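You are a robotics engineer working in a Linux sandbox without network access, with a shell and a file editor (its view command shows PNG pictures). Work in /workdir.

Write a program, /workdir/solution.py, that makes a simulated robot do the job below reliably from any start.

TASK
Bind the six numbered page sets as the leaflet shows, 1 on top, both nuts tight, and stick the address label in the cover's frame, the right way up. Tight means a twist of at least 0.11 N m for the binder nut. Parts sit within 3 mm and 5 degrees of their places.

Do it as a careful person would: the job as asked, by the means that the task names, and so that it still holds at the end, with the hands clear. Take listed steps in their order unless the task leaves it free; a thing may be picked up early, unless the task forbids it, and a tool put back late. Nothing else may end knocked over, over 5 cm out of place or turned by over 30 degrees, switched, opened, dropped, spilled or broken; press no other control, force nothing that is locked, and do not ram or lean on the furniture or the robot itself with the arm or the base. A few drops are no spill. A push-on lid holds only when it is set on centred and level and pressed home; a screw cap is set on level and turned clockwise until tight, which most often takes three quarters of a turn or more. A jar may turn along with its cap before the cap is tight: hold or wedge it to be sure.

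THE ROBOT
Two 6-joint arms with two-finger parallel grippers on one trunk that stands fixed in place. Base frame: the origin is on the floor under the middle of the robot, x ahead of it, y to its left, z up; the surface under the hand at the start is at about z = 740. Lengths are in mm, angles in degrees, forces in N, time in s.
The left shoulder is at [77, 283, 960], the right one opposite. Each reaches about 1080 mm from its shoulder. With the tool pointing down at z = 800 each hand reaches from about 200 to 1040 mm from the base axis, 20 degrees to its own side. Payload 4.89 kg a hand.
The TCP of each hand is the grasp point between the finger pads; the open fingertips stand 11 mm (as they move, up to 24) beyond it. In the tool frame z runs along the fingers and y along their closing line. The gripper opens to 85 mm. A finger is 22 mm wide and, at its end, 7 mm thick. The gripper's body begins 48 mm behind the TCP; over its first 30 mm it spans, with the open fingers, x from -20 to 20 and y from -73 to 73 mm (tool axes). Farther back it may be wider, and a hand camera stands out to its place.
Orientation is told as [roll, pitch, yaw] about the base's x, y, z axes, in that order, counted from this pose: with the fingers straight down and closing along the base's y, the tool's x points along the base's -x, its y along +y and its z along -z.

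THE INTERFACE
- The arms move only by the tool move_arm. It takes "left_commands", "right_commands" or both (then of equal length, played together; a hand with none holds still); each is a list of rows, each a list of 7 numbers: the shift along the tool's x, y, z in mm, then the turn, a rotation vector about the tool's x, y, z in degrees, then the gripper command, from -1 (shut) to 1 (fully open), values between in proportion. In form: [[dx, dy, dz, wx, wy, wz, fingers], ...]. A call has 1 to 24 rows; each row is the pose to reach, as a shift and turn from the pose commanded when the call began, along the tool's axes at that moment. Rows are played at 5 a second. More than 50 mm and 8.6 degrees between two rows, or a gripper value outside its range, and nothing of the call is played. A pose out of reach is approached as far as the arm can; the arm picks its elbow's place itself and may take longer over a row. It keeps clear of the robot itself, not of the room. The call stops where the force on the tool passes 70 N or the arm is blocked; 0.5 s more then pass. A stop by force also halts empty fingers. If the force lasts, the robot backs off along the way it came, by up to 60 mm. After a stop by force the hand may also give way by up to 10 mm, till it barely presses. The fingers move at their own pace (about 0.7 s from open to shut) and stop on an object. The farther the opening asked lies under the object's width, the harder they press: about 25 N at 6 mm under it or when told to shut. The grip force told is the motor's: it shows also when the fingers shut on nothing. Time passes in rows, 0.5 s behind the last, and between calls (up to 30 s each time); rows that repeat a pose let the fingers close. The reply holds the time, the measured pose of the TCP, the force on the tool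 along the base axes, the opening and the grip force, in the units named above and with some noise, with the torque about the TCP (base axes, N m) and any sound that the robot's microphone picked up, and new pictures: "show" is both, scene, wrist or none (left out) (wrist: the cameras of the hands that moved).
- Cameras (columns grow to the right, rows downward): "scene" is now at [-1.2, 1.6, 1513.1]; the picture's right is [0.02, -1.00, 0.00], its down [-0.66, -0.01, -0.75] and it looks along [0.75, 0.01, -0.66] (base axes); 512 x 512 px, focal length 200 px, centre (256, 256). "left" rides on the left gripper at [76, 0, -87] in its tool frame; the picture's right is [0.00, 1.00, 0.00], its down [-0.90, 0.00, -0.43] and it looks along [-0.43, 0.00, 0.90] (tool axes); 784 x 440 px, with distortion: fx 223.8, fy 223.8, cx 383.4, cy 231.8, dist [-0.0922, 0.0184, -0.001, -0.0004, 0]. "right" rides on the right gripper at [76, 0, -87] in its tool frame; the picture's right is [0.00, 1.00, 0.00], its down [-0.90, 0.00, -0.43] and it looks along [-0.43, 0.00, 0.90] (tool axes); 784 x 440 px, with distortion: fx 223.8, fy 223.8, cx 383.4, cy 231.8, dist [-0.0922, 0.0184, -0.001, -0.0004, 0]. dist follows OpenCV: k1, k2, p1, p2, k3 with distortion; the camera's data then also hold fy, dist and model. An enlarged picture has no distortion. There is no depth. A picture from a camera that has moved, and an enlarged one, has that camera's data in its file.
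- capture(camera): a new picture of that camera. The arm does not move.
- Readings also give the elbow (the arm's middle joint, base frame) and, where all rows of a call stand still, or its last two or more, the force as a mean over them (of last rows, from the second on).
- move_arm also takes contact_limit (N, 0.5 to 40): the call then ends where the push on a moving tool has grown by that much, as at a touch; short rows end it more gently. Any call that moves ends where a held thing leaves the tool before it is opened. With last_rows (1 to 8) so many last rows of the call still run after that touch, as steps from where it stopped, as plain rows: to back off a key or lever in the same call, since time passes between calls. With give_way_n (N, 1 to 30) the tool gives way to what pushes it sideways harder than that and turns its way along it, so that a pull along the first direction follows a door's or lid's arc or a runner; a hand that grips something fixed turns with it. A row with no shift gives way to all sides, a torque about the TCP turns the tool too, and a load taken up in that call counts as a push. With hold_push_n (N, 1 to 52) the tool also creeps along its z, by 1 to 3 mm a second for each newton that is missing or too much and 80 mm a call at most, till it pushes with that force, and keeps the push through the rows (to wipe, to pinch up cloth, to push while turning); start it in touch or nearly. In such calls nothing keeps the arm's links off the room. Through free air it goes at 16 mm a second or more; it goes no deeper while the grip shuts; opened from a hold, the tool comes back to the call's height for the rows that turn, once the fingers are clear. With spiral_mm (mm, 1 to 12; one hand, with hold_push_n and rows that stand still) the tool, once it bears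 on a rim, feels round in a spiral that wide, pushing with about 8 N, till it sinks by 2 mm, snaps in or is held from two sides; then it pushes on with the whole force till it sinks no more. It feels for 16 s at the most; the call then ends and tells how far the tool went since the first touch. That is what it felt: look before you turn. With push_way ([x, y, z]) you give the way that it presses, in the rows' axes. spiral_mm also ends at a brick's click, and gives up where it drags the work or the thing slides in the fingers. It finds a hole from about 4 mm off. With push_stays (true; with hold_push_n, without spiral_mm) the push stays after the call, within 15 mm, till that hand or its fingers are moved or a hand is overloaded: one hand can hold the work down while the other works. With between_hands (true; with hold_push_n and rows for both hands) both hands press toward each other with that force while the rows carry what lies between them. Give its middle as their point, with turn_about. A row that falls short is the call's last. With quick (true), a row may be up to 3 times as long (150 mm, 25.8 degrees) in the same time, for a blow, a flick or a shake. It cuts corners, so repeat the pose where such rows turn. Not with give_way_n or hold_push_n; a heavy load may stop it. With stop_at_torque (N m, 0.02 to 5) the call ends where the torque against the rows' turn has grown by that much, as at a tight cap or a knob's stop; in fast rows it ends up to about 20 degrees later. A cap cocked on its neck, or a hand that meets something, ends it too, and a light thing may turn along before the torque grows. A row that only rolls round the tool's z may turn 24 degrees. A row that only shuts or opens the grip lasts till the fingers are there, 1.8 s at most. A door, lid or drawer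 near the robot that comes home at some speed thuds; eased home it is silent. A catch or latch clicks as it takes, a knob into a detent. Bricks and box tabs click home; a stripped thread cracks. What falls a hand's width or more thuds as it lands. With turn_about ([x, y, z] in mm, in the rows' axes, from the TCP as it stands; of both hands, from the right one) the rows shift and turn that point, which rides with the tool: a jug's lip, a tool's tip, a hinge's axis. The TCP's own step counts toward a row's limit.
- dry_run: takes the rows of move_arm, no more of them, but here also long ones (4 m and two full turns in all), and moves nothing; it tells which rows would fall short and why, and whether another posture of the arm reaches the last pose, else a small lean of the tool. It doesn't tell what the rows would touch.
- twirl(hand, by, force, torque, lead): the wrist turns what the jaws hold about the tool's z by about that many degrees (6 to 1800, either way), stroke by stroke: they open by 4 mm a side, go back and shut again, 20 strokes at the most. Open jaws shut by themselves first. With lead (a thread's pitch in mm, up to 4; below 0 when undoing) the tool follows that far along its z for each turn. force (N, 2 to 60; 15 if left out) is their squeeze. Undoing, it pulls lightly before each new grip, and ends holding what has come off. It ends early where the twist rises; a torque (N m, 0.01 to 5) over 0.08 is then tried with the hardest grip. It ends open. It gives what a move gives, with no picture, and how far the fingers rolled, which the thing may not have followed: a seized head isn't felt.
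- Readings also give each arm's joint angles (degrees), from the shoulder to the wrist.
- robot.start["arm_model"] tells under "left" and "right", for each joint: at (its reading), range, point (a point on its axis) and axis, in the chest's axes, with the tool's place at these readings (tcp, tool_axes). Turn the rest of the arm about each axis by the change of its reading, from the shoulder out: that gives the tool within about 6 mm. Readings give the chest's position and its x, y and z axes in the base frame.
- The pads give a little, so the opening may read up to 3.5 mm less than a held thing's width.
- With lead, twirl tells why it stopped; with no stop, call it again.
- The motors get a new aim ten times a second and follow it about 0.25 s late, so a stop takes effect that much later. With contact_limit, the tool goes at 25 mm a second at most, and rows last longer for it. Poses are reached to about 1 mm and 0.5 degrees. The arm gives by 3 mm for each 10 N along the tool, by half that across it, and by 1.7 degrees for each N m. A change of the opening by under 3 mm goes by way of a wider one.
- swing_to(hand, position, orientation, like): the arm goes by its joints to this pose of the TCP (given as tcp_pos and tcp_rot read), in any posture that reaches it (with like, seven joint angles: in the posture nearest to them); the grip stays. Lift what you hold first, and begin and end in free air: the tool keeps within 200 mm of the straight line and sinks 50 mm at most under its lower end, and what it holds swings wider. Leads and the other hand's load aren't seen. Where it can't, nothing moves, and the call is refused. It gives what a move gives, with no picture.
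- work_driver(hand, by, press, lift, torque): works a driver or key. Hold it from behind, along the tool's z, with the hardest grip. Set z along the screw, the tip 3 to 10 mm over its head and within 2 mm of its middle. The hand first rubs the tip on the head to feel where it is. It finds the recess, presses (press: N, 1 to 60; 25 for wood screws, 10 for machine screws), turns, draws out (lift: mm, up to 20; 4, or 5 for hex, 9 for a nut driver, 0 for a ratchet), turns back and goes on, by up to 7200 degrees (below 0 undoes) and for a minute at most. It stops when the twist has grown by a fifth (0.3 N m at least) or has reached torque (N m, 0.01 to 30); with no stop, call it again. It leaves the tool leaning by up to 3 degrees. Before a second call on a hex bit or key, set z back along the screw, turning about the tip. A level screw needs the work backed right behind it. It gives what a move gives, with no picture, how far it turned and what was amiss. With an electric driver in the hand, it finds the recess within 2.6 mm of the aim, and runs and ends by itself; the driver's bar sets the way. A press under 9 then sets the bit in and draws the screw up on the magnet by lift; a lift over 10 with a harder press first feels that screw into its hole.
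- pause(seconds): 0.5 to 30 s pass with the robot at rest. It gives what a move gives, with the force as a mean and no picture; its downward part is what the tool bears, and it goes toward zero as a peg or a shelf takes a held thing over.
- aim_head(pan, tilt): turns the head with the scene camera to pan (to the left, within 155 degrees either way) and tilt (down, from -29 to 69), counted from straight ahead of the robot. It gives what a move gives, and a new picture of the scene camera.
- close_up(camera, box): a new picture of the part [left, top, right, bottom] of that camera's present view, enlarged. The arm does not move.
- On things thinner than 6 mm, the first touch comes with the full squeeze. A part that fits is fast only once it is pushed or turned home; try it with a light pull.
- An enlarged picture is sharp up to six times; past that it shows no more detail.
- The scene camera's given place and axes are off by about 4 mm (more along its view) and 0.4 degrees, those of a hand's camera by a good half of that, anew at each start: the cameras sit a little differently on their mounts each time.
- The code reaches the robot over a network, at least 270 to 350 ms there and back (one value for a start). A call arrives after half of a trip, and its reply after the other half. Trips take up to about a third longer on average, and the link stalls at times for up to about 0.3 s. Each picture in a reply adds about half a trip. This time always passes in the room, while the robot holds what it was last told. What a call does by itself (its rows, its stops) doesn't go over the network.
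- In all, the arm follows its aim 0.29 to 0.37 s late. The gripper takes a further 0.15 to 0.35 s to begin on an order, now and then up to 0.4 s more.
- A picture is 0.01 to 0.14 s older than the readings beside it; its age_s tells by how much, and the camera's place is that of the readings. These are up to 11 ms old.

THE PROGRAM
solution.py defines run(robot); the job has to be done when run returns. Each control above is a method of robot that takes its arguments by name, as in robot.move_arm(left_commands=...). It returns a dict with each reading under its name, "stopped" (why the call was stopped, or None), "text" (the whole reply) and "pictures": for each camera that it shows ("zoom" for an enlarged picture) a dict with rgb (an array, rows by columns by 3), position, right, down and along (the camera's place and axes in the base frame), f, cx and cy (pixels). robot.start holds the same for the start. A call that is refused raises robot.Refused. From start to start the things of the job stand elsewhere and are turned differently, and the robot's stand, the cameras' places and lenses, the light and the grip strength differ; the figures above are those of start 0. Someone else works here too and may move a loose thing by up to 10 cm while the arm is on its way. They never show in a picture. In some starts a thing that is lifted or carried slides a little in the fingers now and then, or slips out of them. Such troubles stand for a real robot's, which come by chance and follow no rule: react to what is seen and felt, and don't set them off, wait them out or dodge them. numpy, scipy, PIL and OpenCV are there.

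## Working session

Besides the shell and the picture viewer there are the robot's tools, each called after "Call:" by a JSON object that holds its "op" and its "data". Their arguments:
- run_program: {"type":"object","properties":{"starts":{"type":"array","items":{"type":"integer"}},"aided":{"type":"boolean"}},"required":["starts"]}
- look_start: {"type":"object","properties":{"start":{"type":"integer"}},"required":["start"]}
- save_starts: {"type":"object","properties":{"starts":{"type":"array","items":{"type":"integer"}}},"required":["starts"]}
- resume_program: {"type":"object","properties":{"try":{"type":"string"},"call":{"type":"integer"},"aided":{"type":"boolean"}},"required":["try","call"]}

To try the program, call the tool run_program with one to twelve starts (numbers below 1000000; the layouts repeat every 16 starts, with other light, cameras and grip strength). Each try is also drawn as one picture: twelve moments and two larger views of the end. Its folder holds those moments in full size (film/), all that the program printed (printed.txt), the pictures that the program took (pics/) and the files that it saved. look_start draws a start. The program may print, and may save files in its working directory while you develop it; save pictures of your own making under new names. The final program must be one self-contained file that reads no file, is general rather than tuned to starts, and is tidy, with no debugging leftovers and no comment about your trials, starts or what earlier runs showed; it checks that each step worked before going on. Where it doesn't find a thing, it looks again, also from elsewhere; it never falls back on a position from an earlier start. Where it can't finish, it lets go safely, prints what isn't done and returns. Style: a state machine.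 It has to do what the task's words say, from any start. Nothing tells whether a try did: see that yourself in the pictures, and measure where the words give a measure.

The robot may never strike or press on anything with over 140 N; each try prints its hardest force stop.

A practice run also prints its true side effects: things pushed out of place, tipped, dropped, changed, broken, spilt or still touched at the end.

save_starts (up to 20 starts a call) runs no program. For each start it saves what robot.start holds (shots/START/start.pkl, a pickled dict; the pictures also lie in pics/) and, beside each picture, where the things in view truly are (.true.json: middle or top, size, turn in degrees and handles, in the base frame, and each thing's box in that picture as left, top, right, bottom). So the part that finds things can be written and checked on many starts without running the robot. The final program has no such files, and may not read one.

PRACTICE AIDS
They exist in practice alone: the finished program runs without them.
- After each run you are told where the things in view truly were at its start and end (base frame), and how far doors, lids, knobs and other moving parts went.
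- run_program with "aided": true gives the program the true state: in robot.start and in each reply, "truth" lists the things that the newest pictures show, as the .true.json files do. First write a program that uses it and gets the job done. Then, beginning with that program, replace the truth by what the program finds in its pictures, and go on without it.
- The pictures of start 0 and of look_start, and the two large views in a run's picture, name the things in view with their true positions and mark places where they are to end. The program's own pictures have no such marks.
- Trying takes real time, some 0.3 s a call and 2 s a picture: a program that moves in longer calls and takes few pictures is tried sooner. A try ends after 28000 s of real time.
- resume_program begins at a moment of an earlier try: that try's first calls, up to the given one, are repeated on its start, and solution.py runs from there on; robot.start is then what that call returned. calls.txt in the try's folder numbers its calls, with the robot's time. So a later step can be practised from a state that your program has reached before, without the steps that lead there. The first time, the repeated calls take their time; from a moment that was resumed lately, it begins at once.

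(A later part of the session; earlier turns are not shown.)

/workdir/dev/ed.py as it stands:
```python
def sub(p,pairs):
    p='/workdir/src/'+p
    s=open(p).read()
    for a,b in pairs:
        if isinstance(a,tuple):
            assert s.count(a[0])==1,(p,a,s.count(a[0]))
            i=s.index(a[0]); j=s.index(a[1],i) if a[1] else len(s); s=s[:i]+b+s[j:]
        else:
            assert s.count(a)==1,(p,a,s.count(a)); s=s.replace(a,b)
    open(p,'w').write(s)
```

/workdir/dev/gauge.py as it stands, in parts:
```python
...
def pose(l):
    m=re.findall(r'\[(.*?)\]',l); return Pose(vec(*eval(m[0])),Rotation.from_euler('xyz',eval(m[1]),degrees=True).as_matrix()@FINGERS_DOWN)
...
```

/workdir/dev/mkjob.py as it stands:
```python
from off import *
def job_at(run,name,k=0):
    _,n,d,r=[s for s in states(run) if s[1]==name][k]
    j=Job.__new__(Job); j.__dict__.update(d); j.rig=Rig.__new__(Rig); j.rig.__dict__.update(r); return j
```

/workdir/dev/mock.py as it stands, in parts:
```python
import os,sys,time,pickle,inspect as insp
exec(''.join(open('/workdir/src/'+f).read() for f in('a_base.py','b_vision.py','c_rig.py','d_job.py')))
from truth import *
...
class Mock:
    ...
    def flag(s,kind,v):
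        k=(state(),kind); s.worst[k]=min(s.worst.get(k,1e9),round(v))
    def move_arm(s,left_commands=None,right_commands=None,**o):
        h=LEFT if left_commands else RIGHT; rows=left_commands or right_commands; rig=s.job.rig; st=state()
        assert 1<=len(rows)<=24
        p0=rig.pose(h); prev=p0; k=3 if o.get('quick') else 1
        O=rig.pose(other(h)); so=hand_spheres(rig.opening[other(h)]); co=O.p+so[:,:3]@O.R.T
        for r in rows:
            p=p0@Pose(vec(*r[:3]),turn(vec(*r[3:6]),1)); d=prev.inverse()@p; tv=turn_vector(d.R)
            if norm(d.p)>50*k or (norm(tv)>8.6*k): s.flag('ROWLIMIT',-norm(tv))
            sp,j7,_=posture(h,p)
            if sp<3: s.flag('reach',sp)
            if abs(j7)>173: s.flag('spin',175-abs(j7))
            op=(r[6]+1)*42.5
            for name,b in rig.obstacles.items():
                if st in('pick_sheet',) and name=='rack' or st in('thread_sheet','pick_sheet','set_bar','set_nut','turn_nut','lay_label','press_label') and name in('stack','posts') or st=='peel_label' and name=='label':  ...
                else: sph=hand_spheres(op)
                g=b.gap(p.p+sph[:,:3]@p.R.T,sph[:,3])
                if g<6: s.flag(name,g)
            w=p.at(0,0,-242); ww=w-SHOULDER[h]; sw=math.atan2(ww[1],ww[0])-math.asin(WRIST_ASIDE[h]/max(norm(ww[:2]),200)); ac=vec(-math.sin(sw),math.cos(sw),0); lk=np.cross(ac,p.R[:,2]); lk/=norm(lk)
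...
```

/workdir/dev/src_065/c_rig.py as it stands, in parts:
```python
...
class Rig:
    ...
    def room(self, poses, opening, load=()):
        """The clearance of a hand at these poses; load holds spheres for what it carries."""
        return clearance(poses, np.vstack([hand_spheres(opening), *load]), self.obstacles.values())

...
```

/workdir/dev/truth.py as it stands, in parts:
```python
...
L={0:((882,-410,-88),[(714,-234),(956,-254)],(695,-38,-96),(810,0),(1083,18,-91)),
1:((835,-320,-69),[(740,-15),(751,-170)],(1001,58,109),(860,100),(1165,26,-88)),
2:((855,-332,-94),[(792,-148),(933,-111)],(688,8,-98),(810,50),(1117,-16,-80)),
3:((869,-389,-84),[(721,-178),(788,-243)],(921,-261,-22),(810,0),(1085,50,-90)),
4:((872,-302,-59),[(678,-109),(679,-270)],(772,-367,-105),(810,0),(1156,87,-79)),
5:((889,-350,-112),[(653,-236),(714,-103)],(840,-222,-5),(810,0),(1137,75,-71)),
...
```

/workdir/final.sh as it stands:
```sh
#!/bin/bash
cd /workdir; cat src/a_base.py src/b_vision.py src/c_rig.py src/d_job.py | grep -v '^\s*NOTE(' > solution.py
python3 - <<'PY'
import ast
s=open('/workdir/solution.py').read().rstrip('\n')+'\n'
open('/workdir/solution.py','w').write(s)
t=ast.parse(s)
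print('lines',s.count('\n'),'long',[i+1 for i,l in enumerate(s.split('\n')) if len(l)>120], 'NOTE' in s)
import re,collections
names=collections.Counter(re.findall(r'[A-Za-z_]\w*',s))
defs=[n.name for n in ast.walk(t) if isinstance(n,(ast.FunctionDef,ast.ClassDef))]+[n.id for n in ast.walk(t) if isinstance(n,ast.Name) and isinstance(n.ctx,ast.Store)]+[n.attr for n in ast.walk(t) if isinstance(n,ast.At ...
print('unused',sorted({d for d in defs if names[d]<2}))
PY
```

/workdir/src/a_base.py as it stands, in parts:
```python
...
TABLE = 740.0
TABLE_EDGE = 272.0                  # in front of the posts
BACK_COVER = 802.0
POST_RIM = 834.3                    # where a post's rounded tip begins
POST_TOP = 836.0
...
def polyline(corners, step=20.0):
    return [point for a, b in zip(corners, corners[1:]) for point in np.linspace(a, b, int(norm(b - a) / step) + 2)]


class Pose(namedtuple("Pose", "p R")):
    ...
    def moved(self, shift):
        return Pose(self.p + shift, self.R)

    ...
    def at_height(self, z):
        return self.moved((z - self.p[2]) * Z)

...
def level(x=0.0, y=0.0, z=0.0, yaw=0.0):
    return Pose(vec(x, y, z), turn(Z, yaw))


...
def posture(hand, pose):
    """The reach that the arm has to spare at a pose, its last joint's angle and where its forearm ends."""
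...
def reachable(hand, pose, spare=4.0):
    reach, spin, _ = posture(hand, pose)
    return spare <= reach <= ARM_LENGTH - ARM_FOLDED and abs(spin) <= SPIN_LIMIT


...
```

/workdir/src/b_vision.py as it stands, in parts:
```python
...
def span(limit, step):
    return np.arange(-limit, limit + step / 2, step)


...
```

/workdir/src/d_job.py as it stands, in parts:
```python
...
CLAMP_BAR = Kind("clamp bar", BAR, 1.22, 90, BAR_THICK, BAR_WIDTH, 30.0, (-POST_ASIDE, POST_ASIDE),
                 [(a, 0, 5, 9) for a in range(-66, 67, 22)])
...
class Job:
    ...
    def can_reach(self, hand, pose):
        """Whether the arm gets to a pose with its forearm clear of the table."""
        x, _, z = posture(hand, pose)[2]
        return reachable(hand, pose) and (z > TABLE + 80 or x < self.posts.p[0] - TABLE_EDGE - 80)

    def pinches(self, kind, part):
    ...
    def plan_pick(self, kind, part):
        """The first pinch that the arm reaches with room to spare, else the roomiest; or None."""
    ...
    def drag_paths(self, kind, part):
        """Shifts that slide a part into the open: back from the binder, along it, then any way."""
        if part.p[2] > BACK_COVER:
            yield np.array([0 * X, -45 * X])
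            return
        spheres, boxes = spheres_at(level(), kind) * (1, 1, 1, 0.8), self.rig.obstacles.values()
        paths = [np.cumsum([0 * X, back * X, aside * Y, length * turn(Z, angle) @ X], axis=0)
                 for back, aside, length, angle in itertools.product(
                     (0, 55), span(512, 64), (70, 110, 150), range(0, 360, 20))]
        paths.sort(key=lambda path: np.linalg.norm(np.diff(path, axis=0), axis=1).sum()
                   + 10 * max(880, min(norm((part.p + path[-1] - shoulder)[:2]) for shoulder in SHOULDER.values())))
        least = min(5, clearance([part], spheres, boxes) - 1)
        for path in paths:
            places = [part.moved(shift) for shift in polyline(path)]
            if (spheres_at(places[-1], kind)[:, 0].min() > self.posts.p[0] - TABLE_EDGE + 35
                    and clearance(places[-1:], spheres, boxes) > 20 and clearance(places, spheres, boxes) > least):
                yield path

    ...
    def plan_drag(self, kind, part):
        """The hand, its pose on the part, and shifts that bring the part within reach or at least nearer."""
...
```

View /workdir/runs/068_start49/film.png

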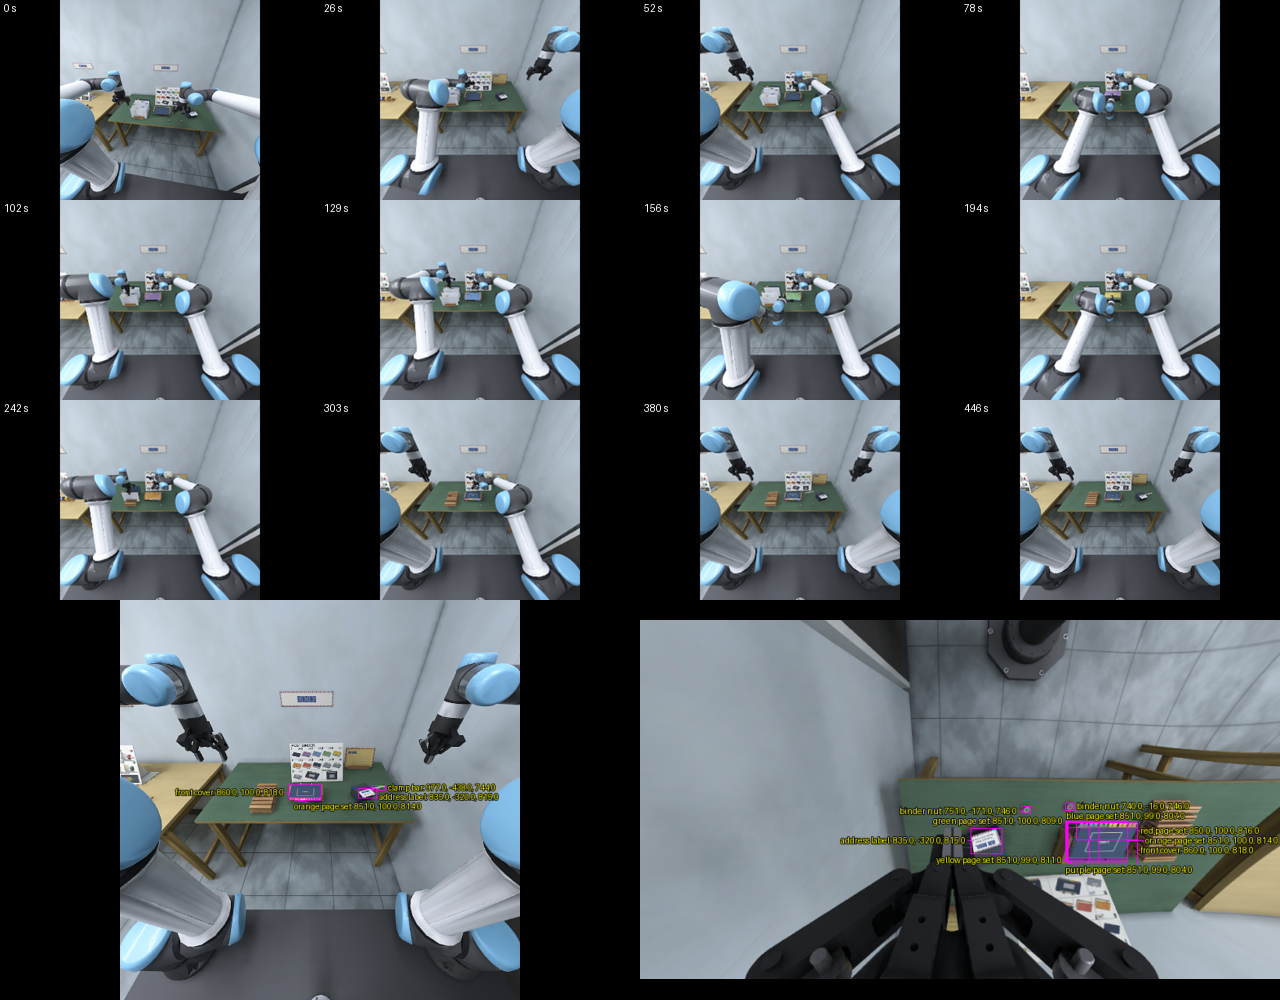

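```bash
cd /workdir/dev; python3 - <<'E'
from ed import sub
sub('a_base.py',[("TABLE_EDGE = 272.0                  # in front of the posts\n","TABLE_EDGE = 272.0                  # in front of the posts\nTABLE_END = 750.0                   # to either side of them; a wall may stand there\n")])
sub('d_job.py',[('''        """Whether the arm gets to a pose with its forearm clear of the table."""
        x, _, z = posture(hand, pose)[2]
        return reachable(hand, pose) and (z > TABLE + 80 or x < self.posts.p[0] - TABLE_EDGE - 80)
''','''        """Whether the arm gets to a pose with its forearm clear of the table and within the table's ends."""
        x, y, z = posture(hand, pose)[2] - self.posts.at_height(TABLE).p
        return reachable(hand, pose) and (z > 80 or x < -TABLE_EDGE - 80) and abs(y) < TABLE_END - 35
''')])
E
cat > t60.py <<'E'
from mkjob import *
import time
def NOTE(*a): pass
for run in [r.split('/')[-1] for r in sorted(glob.glob('/workdir/runs/0[56]*')) if int(r.split('start')[1])%16==1]:
    try: j=job_at(run,'recover' if run.startswith('068') else 'set_bar')
    except Exception as e: continue
    j.nut_tilt=0
    part=level(1001.95,56.3,TABLE,-71)
    t=time.time()
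    presses=list(j.presses(CLAMP_BAR,part,8)); print(run,len(presses))
    n=0
    for path in j.drag_paths(CLAMP_BAR,part):
        shifts = polyline([*path, path[-1] + 40 * Z])
        ok=[(hand,press) for hand,press in presses if all(j.can_reach(hand, press.moved(shift)) for shift in path[::-1]) and j.rig.room([press.moved(shift) for shift in shifts], 0) > 8][:1]
        if ok:
            n+=1
            g=j.plan_pick(CLAMP_BAR,part.moved(path[-1]))
            if g or n<4: print(n,path[1:,:2].round().tolist(),ok[0][0],bool(g), g and round(posture(g.hand,g.pick)[0]),round(time.time()-t))
            if n>90: break
E
timeout 500 python3 t60.py 2>&1 | head -80; grep -h -A2 "drag" ../runs/0[456]*/log.txt | grep -A2 "drag" | head -40
```

```text
051_start241 2
1 [[0.0, 0.0], [0.0, -128.0], [12.0, -197.0]] right False None 1
2 [[0.0, 0.0], [0.0, -64.0], [26.0, -212.0]] right False None 1
3 [[0.0, 0.0], [0.0, -64.0], [19.0, -172.0]] right False None 1
056_start257 2
1 [[0.0, 0.0], [0.0, -128.0], [12.0, -197.0]] right False None 1
2 [[0.0, 0.0], [0.0, -64.0], [26.0, -212.0]] right False None 1
3 [[0.0, 0.0], [0.0, -64.0], [19.0, -172.0]] right False None 1
057_start257 2
1 [[0.0, 0.0], [0.0, -128.0], [12.0, -197.0]] right False None 1
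2 [[0.0, 0.0], [0.0, -64.0], [26.0, -212.0]] right False None 1
3 [[0.0, 0.0], [0.0, -64.0], [19.0, -172.0]] right False None 1
058_start257 2
1 [[0.0, 0.0], [0.0, -128.0], [12.0, -197.0]] right False None 1
2 [[0.0, 0.0], [0.0, -64.0], [26.0, -212.0]] right False None 1
3 [[0.0, 0.0], [0.0, -64.0], [19.0, -172.0]] right False None 1
068_start49 2
1 [[0.0, 0.0], [0.0, -64.0], [26.0, -212.0]] right False None 1
2 [[0.0, 0.0], [0.0, -64.0], [19.0, -172.0]] right False None 1
3 [[0.0, 0.0], [0.0, -64.0], [12.0, -133.0]] right False None 1
   # drag right [689.65   1.62 774.27] [[  0.     0.     0.  ]
 [  0.     0.     0.  ]
 [-35.    60.62   0.  ]]
--
   # drag right [ 951.24 -142.04  774.27] [[   0.      0.      0.  ]
 [   0.   -256.      0.  ]
 [  12.16 -324.94    0.  ]]
--
   # drag right [1014.34  -10.14  770.77] [[   0.      0.      0.  ]
 [   0.   -128.      0.  ]
 [  12.16 -196.94    0.  ]]
--
   # drag right [1010.3  -140.98  773.48] [[   0.    0.    0.]
 [   0.    0.    0.]
 [-150.    0.    0.]]
--
   # drag right [ 708.28 -229.59  777.44] [[ 0.  0.  0.]
 [ 0.  0.  0.]
 [70.  0.  0.]]
--
   # drag right [ 793.58 -147.14  777.44] [[  0.   0.   0.]
 [  0.   0.   0.]
 [-70.   0.   0.]]
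--
   # drag right [ 827.91 -106.68  777.44] [[  0.     0.     0.  ]
 [  0.     0.     0.  ]
 [-35.   -60.62   0.  ]]
--
   # drag right [ 818.52 -230.43  777.44] [[  0.     0.     0.  ]
 [  0.     0.     0.  ]
 [-65.78  23.94   0.  ]]
--
   # drag right [ 795.83 -219.15  777.44] [[  0.     0.     0.  ]
 [  0.     0.     0.  ]
 [-65.78  23.94   0.  ]]
--
   # drag right [ 852.48 -260.28  777.44] [[  0.     0.     0.  ]
 [  0.     0.     0.  ]
 [-53.62  45.     0.  ]]
--
```

```bash
cd /workdir/dev; cat > t61.py <<'E'
from mkjob import *
import time
def NOTE(*a): pass
j=job_at('068_start49','recover'); j.nut_tilt=0
for k,b in j.rig.obstacles.items(): print(k,b.pose.p.round(),round(b.pose.yaw),b.half)
for part in (level(1027,-154,TABLE,-71),level(1014,-141,TABLE,-71)):
  for least in (8,):
    t=time.time()
    presses=list(j.presses(CLAMP_BAR,part,least)); print(len(presses))
    n=0
    for path in j.drag_paths(CLAMP_BAR,part):
        shifts = polyline([*path, path[-1] + 40 * Z])
        ok=next(((hand,press) for hand,press in presses if all(j.can_reach(hand, press.moved(shift)) for shift in path[::-1]) and j.rig.room([press.moved(shift) for shift in shifts], 0) > least),None)
        n+=1
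        g=ok and j.plan_pick(CLAMP_BAR,part.moved(path[-1]))
        print(n,path[1:,:2].round().tolist(),ok and ok[0],bool(g), g and round(posture(g.hand,g.pick)[0]),round(time.time()-t))
        if n>24: break
E
timeout 500 python3 t61.py 2>&1 | head -80
```

```text
cradle [892. 100. 774.] 0 [ 59.5 122.   34. ]
stack [852. 100. 808.] 0 [ 84.   107.    12.65]
bar [922. 100. 784.] 0 [ 9.   75.   44.15]
posts [922. 100. 792.] 0 [12.  54.  51.5]
leaflet [1133.   25.  868.] 3 [ 15. 215. 145.]
rack [841. 389. 778.] 0 [130.   75.   37.5]
feeder [ 884. -301.  778.] 21 [63. 62. 38.]
label [ 839. -319.  816.] 21 [36. 52.  2.]
124
1 [[0.0, 0.0], [0.0, -256.0], [-115.0, -352.0]] None False None 0
2 [[0.0, 0.0], [0.0, -256.0], [-84.0, -327.0]] None False None 0
3 [[0.0, 0.0], [0.0, -320.0], [-110.0, -320.0]] None False None 0
4 [[0.0, 0.0], [0.0, -320.0], [-103.0, -358.0]] None False None 0
5 [[0.0, 0.0], [0.0, -64.0], [-115.0, 32.0]] right False None 0
6 [[0.0, 0.0], [0.0, 0.0], [-103.0, 38.0]] right False None 0
7 [[0.0, 0.0], [0.0, -320.0], [-150.0, -320.0]] None False None 1
8 [[0.0, 0.0], [0.0, -320.0], [-141.0, -371.0]] None False None 1
9 [[0.0, 0.0], [0.0, -320.0], [-115.0, -416.0]] None False None 1
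10 [[0.0, 0.0], [0.0, 64.0], [-103.0, 26.0]] right False None 1
11 [[0.0, 0.0], [0.0, -384.0], [-103.0, -346.0]] None False None 1
12 [[0.0, 0.0], [0.0, -384.0], [-110.0, -384.0]] None False None 1
13 [[0.0, 0.0], [0.0, -384.0], [-103.0, -422.0]] None False None 1
14 [[0.0, 0.0], [0.0, -64.0], [-66.0, -88.0]] right False None 1
15 [[0.0, 0.0], [0.0, -64.0], [-70.0, -64.0]] right False None 1
16 [[0.0, 0.0], [0.0, -384.0], [-141.0, -333.0]] None False None 1
17 [[0.0, 0.0], [0.0, -384.0], [-150.0, -384.0]] None False None 1
18 [[0.0, 0.0], [0.0, -384.0], [-141.0, -435.0]] None False None 1
19 [[0.0, 0.0], [0.0, -384.0], [-115.0, -480.0]] None False None 1
20 [[0.0, 0.0], [0.0, -384.0], [-84.0, -313.0]] None False None 1
21 [[0.0, 0.0], [0.0, -320.0], [-84.0, -391.0]] None False None 1
22 [[0.0, 0.0], [0.0, -448.0], [-103.0, -410.0]] None False None 1
23 [[0.0, 0.0], [0.0, -448.0], [-110.0, -448.0]] None False None 1
24 [[0.0, 0.0], [0.0, 64.0], [-84.0, -7.0]] right False None 1
25 [[0.0, 0.0], [0.0, -320.0], [-70.0, -320.0]] None False None 1
154
1 [[0.0, 0.0], [0.0, 0.0], [-150.0, 0.0]] right True 26 0
2 [[0.0, 0.0], [0.0, -256.0], [-84.0, -327.0]] None False None 0
3 [[0.0, 0.0], [0.0, -256.0], [-115.0, -352.0]] None False None 0
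4 [[0.0, 0.0], [0.0, -320.0], [-110.0, -320.0]] None False None 1
5 [[0.0, 0.0], [0.0, -320.0], [-103.0, -358.0]] None False None 1
6 [[0.0, 0.0], [0.0, -320.0], [-84.0, -391.0]] None False None 1
7 [[0.0, 0.0], [0.0, -320.0], [-70.0, -320.0]] None False None 1
8 [[0.0, 0.0], [0.0, -256.0], [-75.0, -386.0]] None False None 1
9 [[0.0, 0.0], [0.0, -320.0], [-141.0, -371.0]] None False None 1
10 [[0.0, 0.0], [0.0, -320.0], [-115.0, -416.0]] None False None 1
11 [[0.0, 0.0], [0.0, 0.0], [-55.0, -95.0]] right False None 1
12 [[0.0, 0.0], [0.0, 64.0], [-84.0, -7.0]] right False None 1
13 [[0.0, 0.0], [0.0, -384.0], [-84.0, -313.0]] None False None 1
14 [[0.0, 0.0], [0.0, -384.0], [-103.0, -346.0]] None False None 1
15 [[0.0, 0.0], [0.0, -384.0], [-110.0, -384.0]] None False None 1
16 [[0.0, 0.0], [0.0, -384.0], [-103.0, -422.0]] None False None 1
17 [[0.0, 0.0], [0.0, -320.0], [-66.0, -344.0]] None False None 1
18 [[0.0, 0.0], [0.0, 0.0], [-66.0, -24.0]] right False None 1
19 [[0.0, 0.0], [0.0, -64.0], [-84.0, 7.0]] right False None 1
20 [[0.0, 0.0], [0.0, -64.0], [-66.0, -40.0]] right False None 1
21 [[0.0, 0.0], [0.0, -256.0], [-54.0, -301.0]] None False None 1
22 [[0.0, 0.0], [0.0, -384.0], [-141.0, -333.0]] None False None 1
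23 [[0.0, 0.0], [0.0, -384.0], [-150.0, -384.0]] None False None 1
24 [[0.0, 0.0], [0.0, -384.0], [-141.0, -435.0]] None False None 1
25 [[0.0, 0.0], [0.0, -384.0], [-115.0, -480.0]] None False None 1
```

```bash
cd /workdir/dev; python3 - <<'E'
from ed import sub
sub('d_job.py',[("(0, 55), span(512, 64), (70, 110, 150), range(0, 360, 20))]","(0, 55), span(384, 32), (70, 115, 160, 220), range(0, 360, 20))]")])
E
cat > t62.py <<'E'
from mkjob import *
import time
def NOTE(*a): pass
rng=np.random.default_rng(0)
for run in ('051_start241','058_start257','068_start49'):
  j=job_at(run,'recover' if run.startswith('068') else 'set_bar'); j.nut_tilt=0
  for k in range(4):
    part=level(1001.95,56.3,TABLE,-71+rng.normal(0,.5)).moved(rng.normal(0,1.5,3)*(1,1,0)); t=time.time(); hist=[]
    for i in range(4):
        g=j.plan_pick(CLAMP_BAR,part)
        if g: break
        hand,press,sh=j.plan_drag(CLAMP_BAR,part); part=part.moved(sh[-1]+rng.normal(0,1,3)*(1,1,0)); hist.append((hand[0],sh[:,:2].round().tolist()))
    print(run,bool(g),hist,round(time.time()-t))
E
timeout 500 python3 t62.py 2>&1 | head -80
```

```text
051_start241 True [('r', [[0.0, 0.0], [0.0, -128.0], [12.0, -197.0]]), ('r', [[0.0, 0.0], [0.0, 0.0], [-160.0, 0.0]])] 4
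051_start241 True [('r', [[0.0, 0.0], [0.0, -128.0], [12.0, -197.0]]), ('r', [[0.0, 0.0], [0.0, -32.0], [-150.0, 23.0]])] 4
051_start241 True [('r', [[0.0, 0.0], [0.0, -128.0], [12.0, -197.0]]), ('r', [[0.0, 0.0], [0.0, 0.0], [-160.0, 0.0]])] 4
051_start241 True [('r', [[0.0, 0.0], [0.0, -128.0], [12.0, -197.0]]), ('r', [[0.0, 0.0], [0.0, 0.0], [-160.0, 0.0]])] 4
058_start257 True [('r', [[0.0, 0.0], [0.0, -128.0], [12.0, -197.0]]), ('r', [[0.0, 0.0], [0.0, 0.0], [-160.0, 0.0]])] 4
058_start257 True [('r', [[0.0, 0.0], [0.0, -128.0], [12.0, -197.0]]), ('r', [[0.0, 0.0], [0.0, 0.0], [-160.0, 0.0]])] 4
058_start257 True [('r', [[0.0, 0.0], [0.0, -128.0], [12.0, -197.0]]), ('r', [[0.0, 0.0], [0.0, 0.0], [-160.0, 0.0]])] 4
058_start257 True [('r', [[0.0, 0.0], [0.0, -128.0], [12.0, -197.0]]), ('r', [[0.0, 0.0], [0.0, 0.0], [-160.0, 0.0]])] 4
068_start49 True [('r', [[0.0, 0.0], [0.0, -96.0], [20.0, -209.0]]), ('r', [[0.0, 0.0], [0.0, -32.0], [-150.0, 23.0]])] 4
068_start49 True [('r', [[0.0, 0.0], [0.0, -128.0], [12.0, -197.0]]), ('r', [[0.0, 0.0], [0.0, 0.0], [-160.0, 0.0]])] 4
068_start49 True [('r', [[0.0, 0.0], [0.0, -128.0], [12.0, -197.0]]), ('r', [[0.0, 0.0], [0.0, 0.0], [-160.0, 0.0]])] 4
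068_start49 True [('r', [[0.0, 0.0], [0.0, -96.0], [20.0, -209.0]]), ('r', [[0.0, 0.0], [0.0, -32.0], [-150.0, 23.0]])] 4
```

```bash
cd /workdir/dev; python3 - <<'E'
s=open('mock.py').read()
if 'WALL' not in s:
    s=s.replace("""            sp,j7,_=posture(h,p)
""","""            sp,j7,fa=posture(h,p)
            if 746-abs(fa[1]-L[s.n][3][1])<110: s.flag('WALL',746-abs(fa[1]-L[s.n][3][1]))
""")
open('mock.py','w').write(s)
E
(timeout 560 python3 mc_plan.py bar 4 > /tmp/mcbar.txt 2>&1 &) ; timeout 560 python3 mock.py 2>&1 | grep -v "bound and" | cut -c1-420; cat /tmp/mcbar.txt
```

```text
0 [-35. -61.   0.] t 903 calls 331 looks 86 cpu 7 {('thread_sheet', 'wrist1'): 15, ('pick_sheet', 'rack'): 5, ('set_bar', 'bar'): -8, ('set_nut', 'bar'): 1, ('turn_nut', 'bar'): 2, ('peel_label', 'feeder'): 5, ('lay_label', 'HANDS'): 15}
1 [-148. -197.    0.] t 1038 calls 377 looks 91 cpu 9 {('thread_sheet', 'wrist1'): 14, ('pick_sheet', 'rack'): 5, ('set_bar', 'bar'): -8, ('set_nut', 'bar'): 2, ('turn_nut', 'bar'): 2, ('peel_label', 'WALL'): 62, ('peel_label', 'feeder'): 5, ('lay_label', 'HANDS'): 19}
2 [-35.  61.   0.] t 985 calls 364 looks 86 cpu 7 {('thread_sheet', 'wrist1'): 15, ('pick_sheet', 'rack'): 5, ('set_bar', 'bar'): -8, ('set_nut', 'bar'): 2, ('turn_nut', 'bar'): 2, ('peel_label', 'feeder'): 5, ('lay_label', 'HANDS'): 16}
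3 [0. 0. 0.] t 885 calls 325 looks 81 cpu 4 {('survey', 'WALL'): 104, ('thread_sheet', 'wrist1'): 15, ('pick_sheet', 'rack'): 5, ('set_bar', 'bar'): -8, ('set_nut', 'bar'): 1, ('turn_nut', 'bar'): 2, ('peel_label', 'feeder'): 5, ('lay_label', 'HANDS'): 15}
4 [0. 0. 0.] t 880 calls 324 looks 81 cpu 4 {('thread_sheet', 'wrist1'): 15, ('pick_sheet', 'rack'): 5, ('set_bar', 'bar'): -8, ('set_nut', 'bar'): 1, ('turn_nut', 'bar'): 2, ('peel_label', 'feeder'): 5, ('lay_label', 'HANDS'): 15}
5 [0. 0. 0.] t 885 calls 325 looks 81 cpu 5 {('thread_sheet', 'wrist1'): 15, ('pick_sheet', 'rack'): 5, ('set_bar', 'bar'): -8, ('set_nut', 'bar'): 1, ('turn_nut', 'bar'): 2, ('peel_label', 'feeder'): 5, ('lay_label', 'HANDS'): 15}
6 [0. 0. 0.] t 945 calls 355 looks 81 cpu 5 {('thread_sheet', 'wrist1'): 15, ('pick_sheet', 'rack'): 5, ('set_bar', 'bar'): -8, ('set_nut', 'bar'): 2, ('turn_nut', 'bar'): 2, ('peel_label', 'feeder'): 5, ('lay_label', 'HANDS'): 16}
7 [-35.  61.   0.] t 992 calls 366 looks 86 cpu 6 {('thread_sheet', 'wrist1'): 15, ('pick_sheet', 'rack'): 5, ('set_bar', 'bar'): -8, ('set_nut', 'bar'): 1, ('turn_nut', 'bar'): 2, ('peel_label', 'feeder'): 5, ('lay_label', 'HANDS'): 16}
8 [0. 0. 0.] t 961 calls 359 looks 81 cpu 4 {('thread_sheet', 'wrist1'): 15, ('pick_sheet', 'rack'): 5, ('set_bar', 'bar'): -8, ('set_nut', 'bar'): 2, ('turn_nut', 'bar'): 2, ('peel_label', 'feeder'): 5, ('lay_label', 'HANDS'): 16}
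9 [0. 0. 0.] t 873 calls 323 looks 81 cpu 4 {('thread_sheet', 'wrist1'): 15, ('pick_sheet', 'rack'): 5, ('set_bar', 'bar'): -8, ('set_nut', 'bar'): 1, ('turn_nut', 'bar'): 2, ('peel_label', 'feeder'): 5, ('lay_label', 'HANDS'): 15}
10 [  12. -325.    0.] t 915 calls 332 looks 86 cpu 5 {('survey', 'WALL'): 24, ('calibrate', 'WALL'): 24, ('pick_sheet', 'WALL'): 45, ('thread_sheet', 'wrist1'): 16, ('pick_sheet', 'rack'): 5, ('pick_bar', 'WALL'): 24, ('pick_bar', 'cradle'): 5, ('set_bar', 'bar'): -8, ('set_nut', 'bar'): 1, ('turn_nut', 'bar'): 2, ('peel_label', 'feeder'): 5, ('lay_label', 'WALL'): 42, ('lay_label', 'HANDS'): 13, ('finish', 'WALL'):
11 [0. 0. 0.] t 1021 calls 387 looks 81 cpu 4 {('thread_sheet', 'wrist1'): 15, ('pick_sheet', 'rack'): 5, ('set_bar', 'bar'): -8, ('set_nut', 'bar'): 2, ('turn_nut', 'bar'): 3, ('peel_label', 'feeder'): 5, ('lay_label', 'HANDS'): 15}
12 [-35. -61.   0.] t 974 calls 363 looks 86 cpu 6 {('thread_sheet', 'wrist1'): 15, ('pick_sheet', 'rack'): 5, ('set_bar', 'bar'): -8, ('set_nut', 'bar'): 2, ('turn_nut', 'bar'): 2, ('peel_label', 'feeder'): 5, ('lay_label', 'HANDS'): 16}
13 [0. 0. 0.] t 871 calls 323 looks 81 cpu 4 {('thread_sheet', 'wrist1'): 15, ('pick_sheet', 'rack'): 5, ('set_bar', 'bar'): -8, ('set_nut', 'bar'): 1, ('turn_nut', 'bar'): 2, ('peel_label', 'feeder'): 5, ('lay_label', 'HANDS'): 15}
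14 [0. 0. 0.] t 940 calls 353 looks 81 cpu 4 {('thread_sheet', 'wrist1'): 15, ('pick_sheet', 'rack'): 5, ('set_bar', 'bar'): -8, ('set_nut', 'bar'): 2, ('turn_nut', 'bar'): 2, ('peel_label', 'feeder'): 5, ('lay_label', 'HANDS'): 14}
15 [0. 0. 0.] t 878 calls 323 looks 81 cpu 4 {('thread_sheet', 'wrist1'): 16, ('pick_sheet', 'rack'): 5, ('set_bar', 'bar'): -8, ('set_nut', 'bar'): 1, ('turn_nut', 'bar'): 2, ('peel_label', 'feeder'): 5, ('lay_label', 'HANDS'): 14}
bar 16 [('ok0', 39), ('ok1', 24), ('ok2', 1), ('tilt15', 43), ('tilt25', 7), ('tilt35', 11), ('tilt5', 3)]
```

```bash
cd /workdir; ./final.sh; cp solution.py dev/final_069.py; cp -r src dev/src_069; (cd dev; timeout 1500 python3 mc_plan.py nut 4 > /tmp/mcnut.txt 2>&1 &)
```

```text
lines 1759 long [] False
unused ['__matmul__']
```

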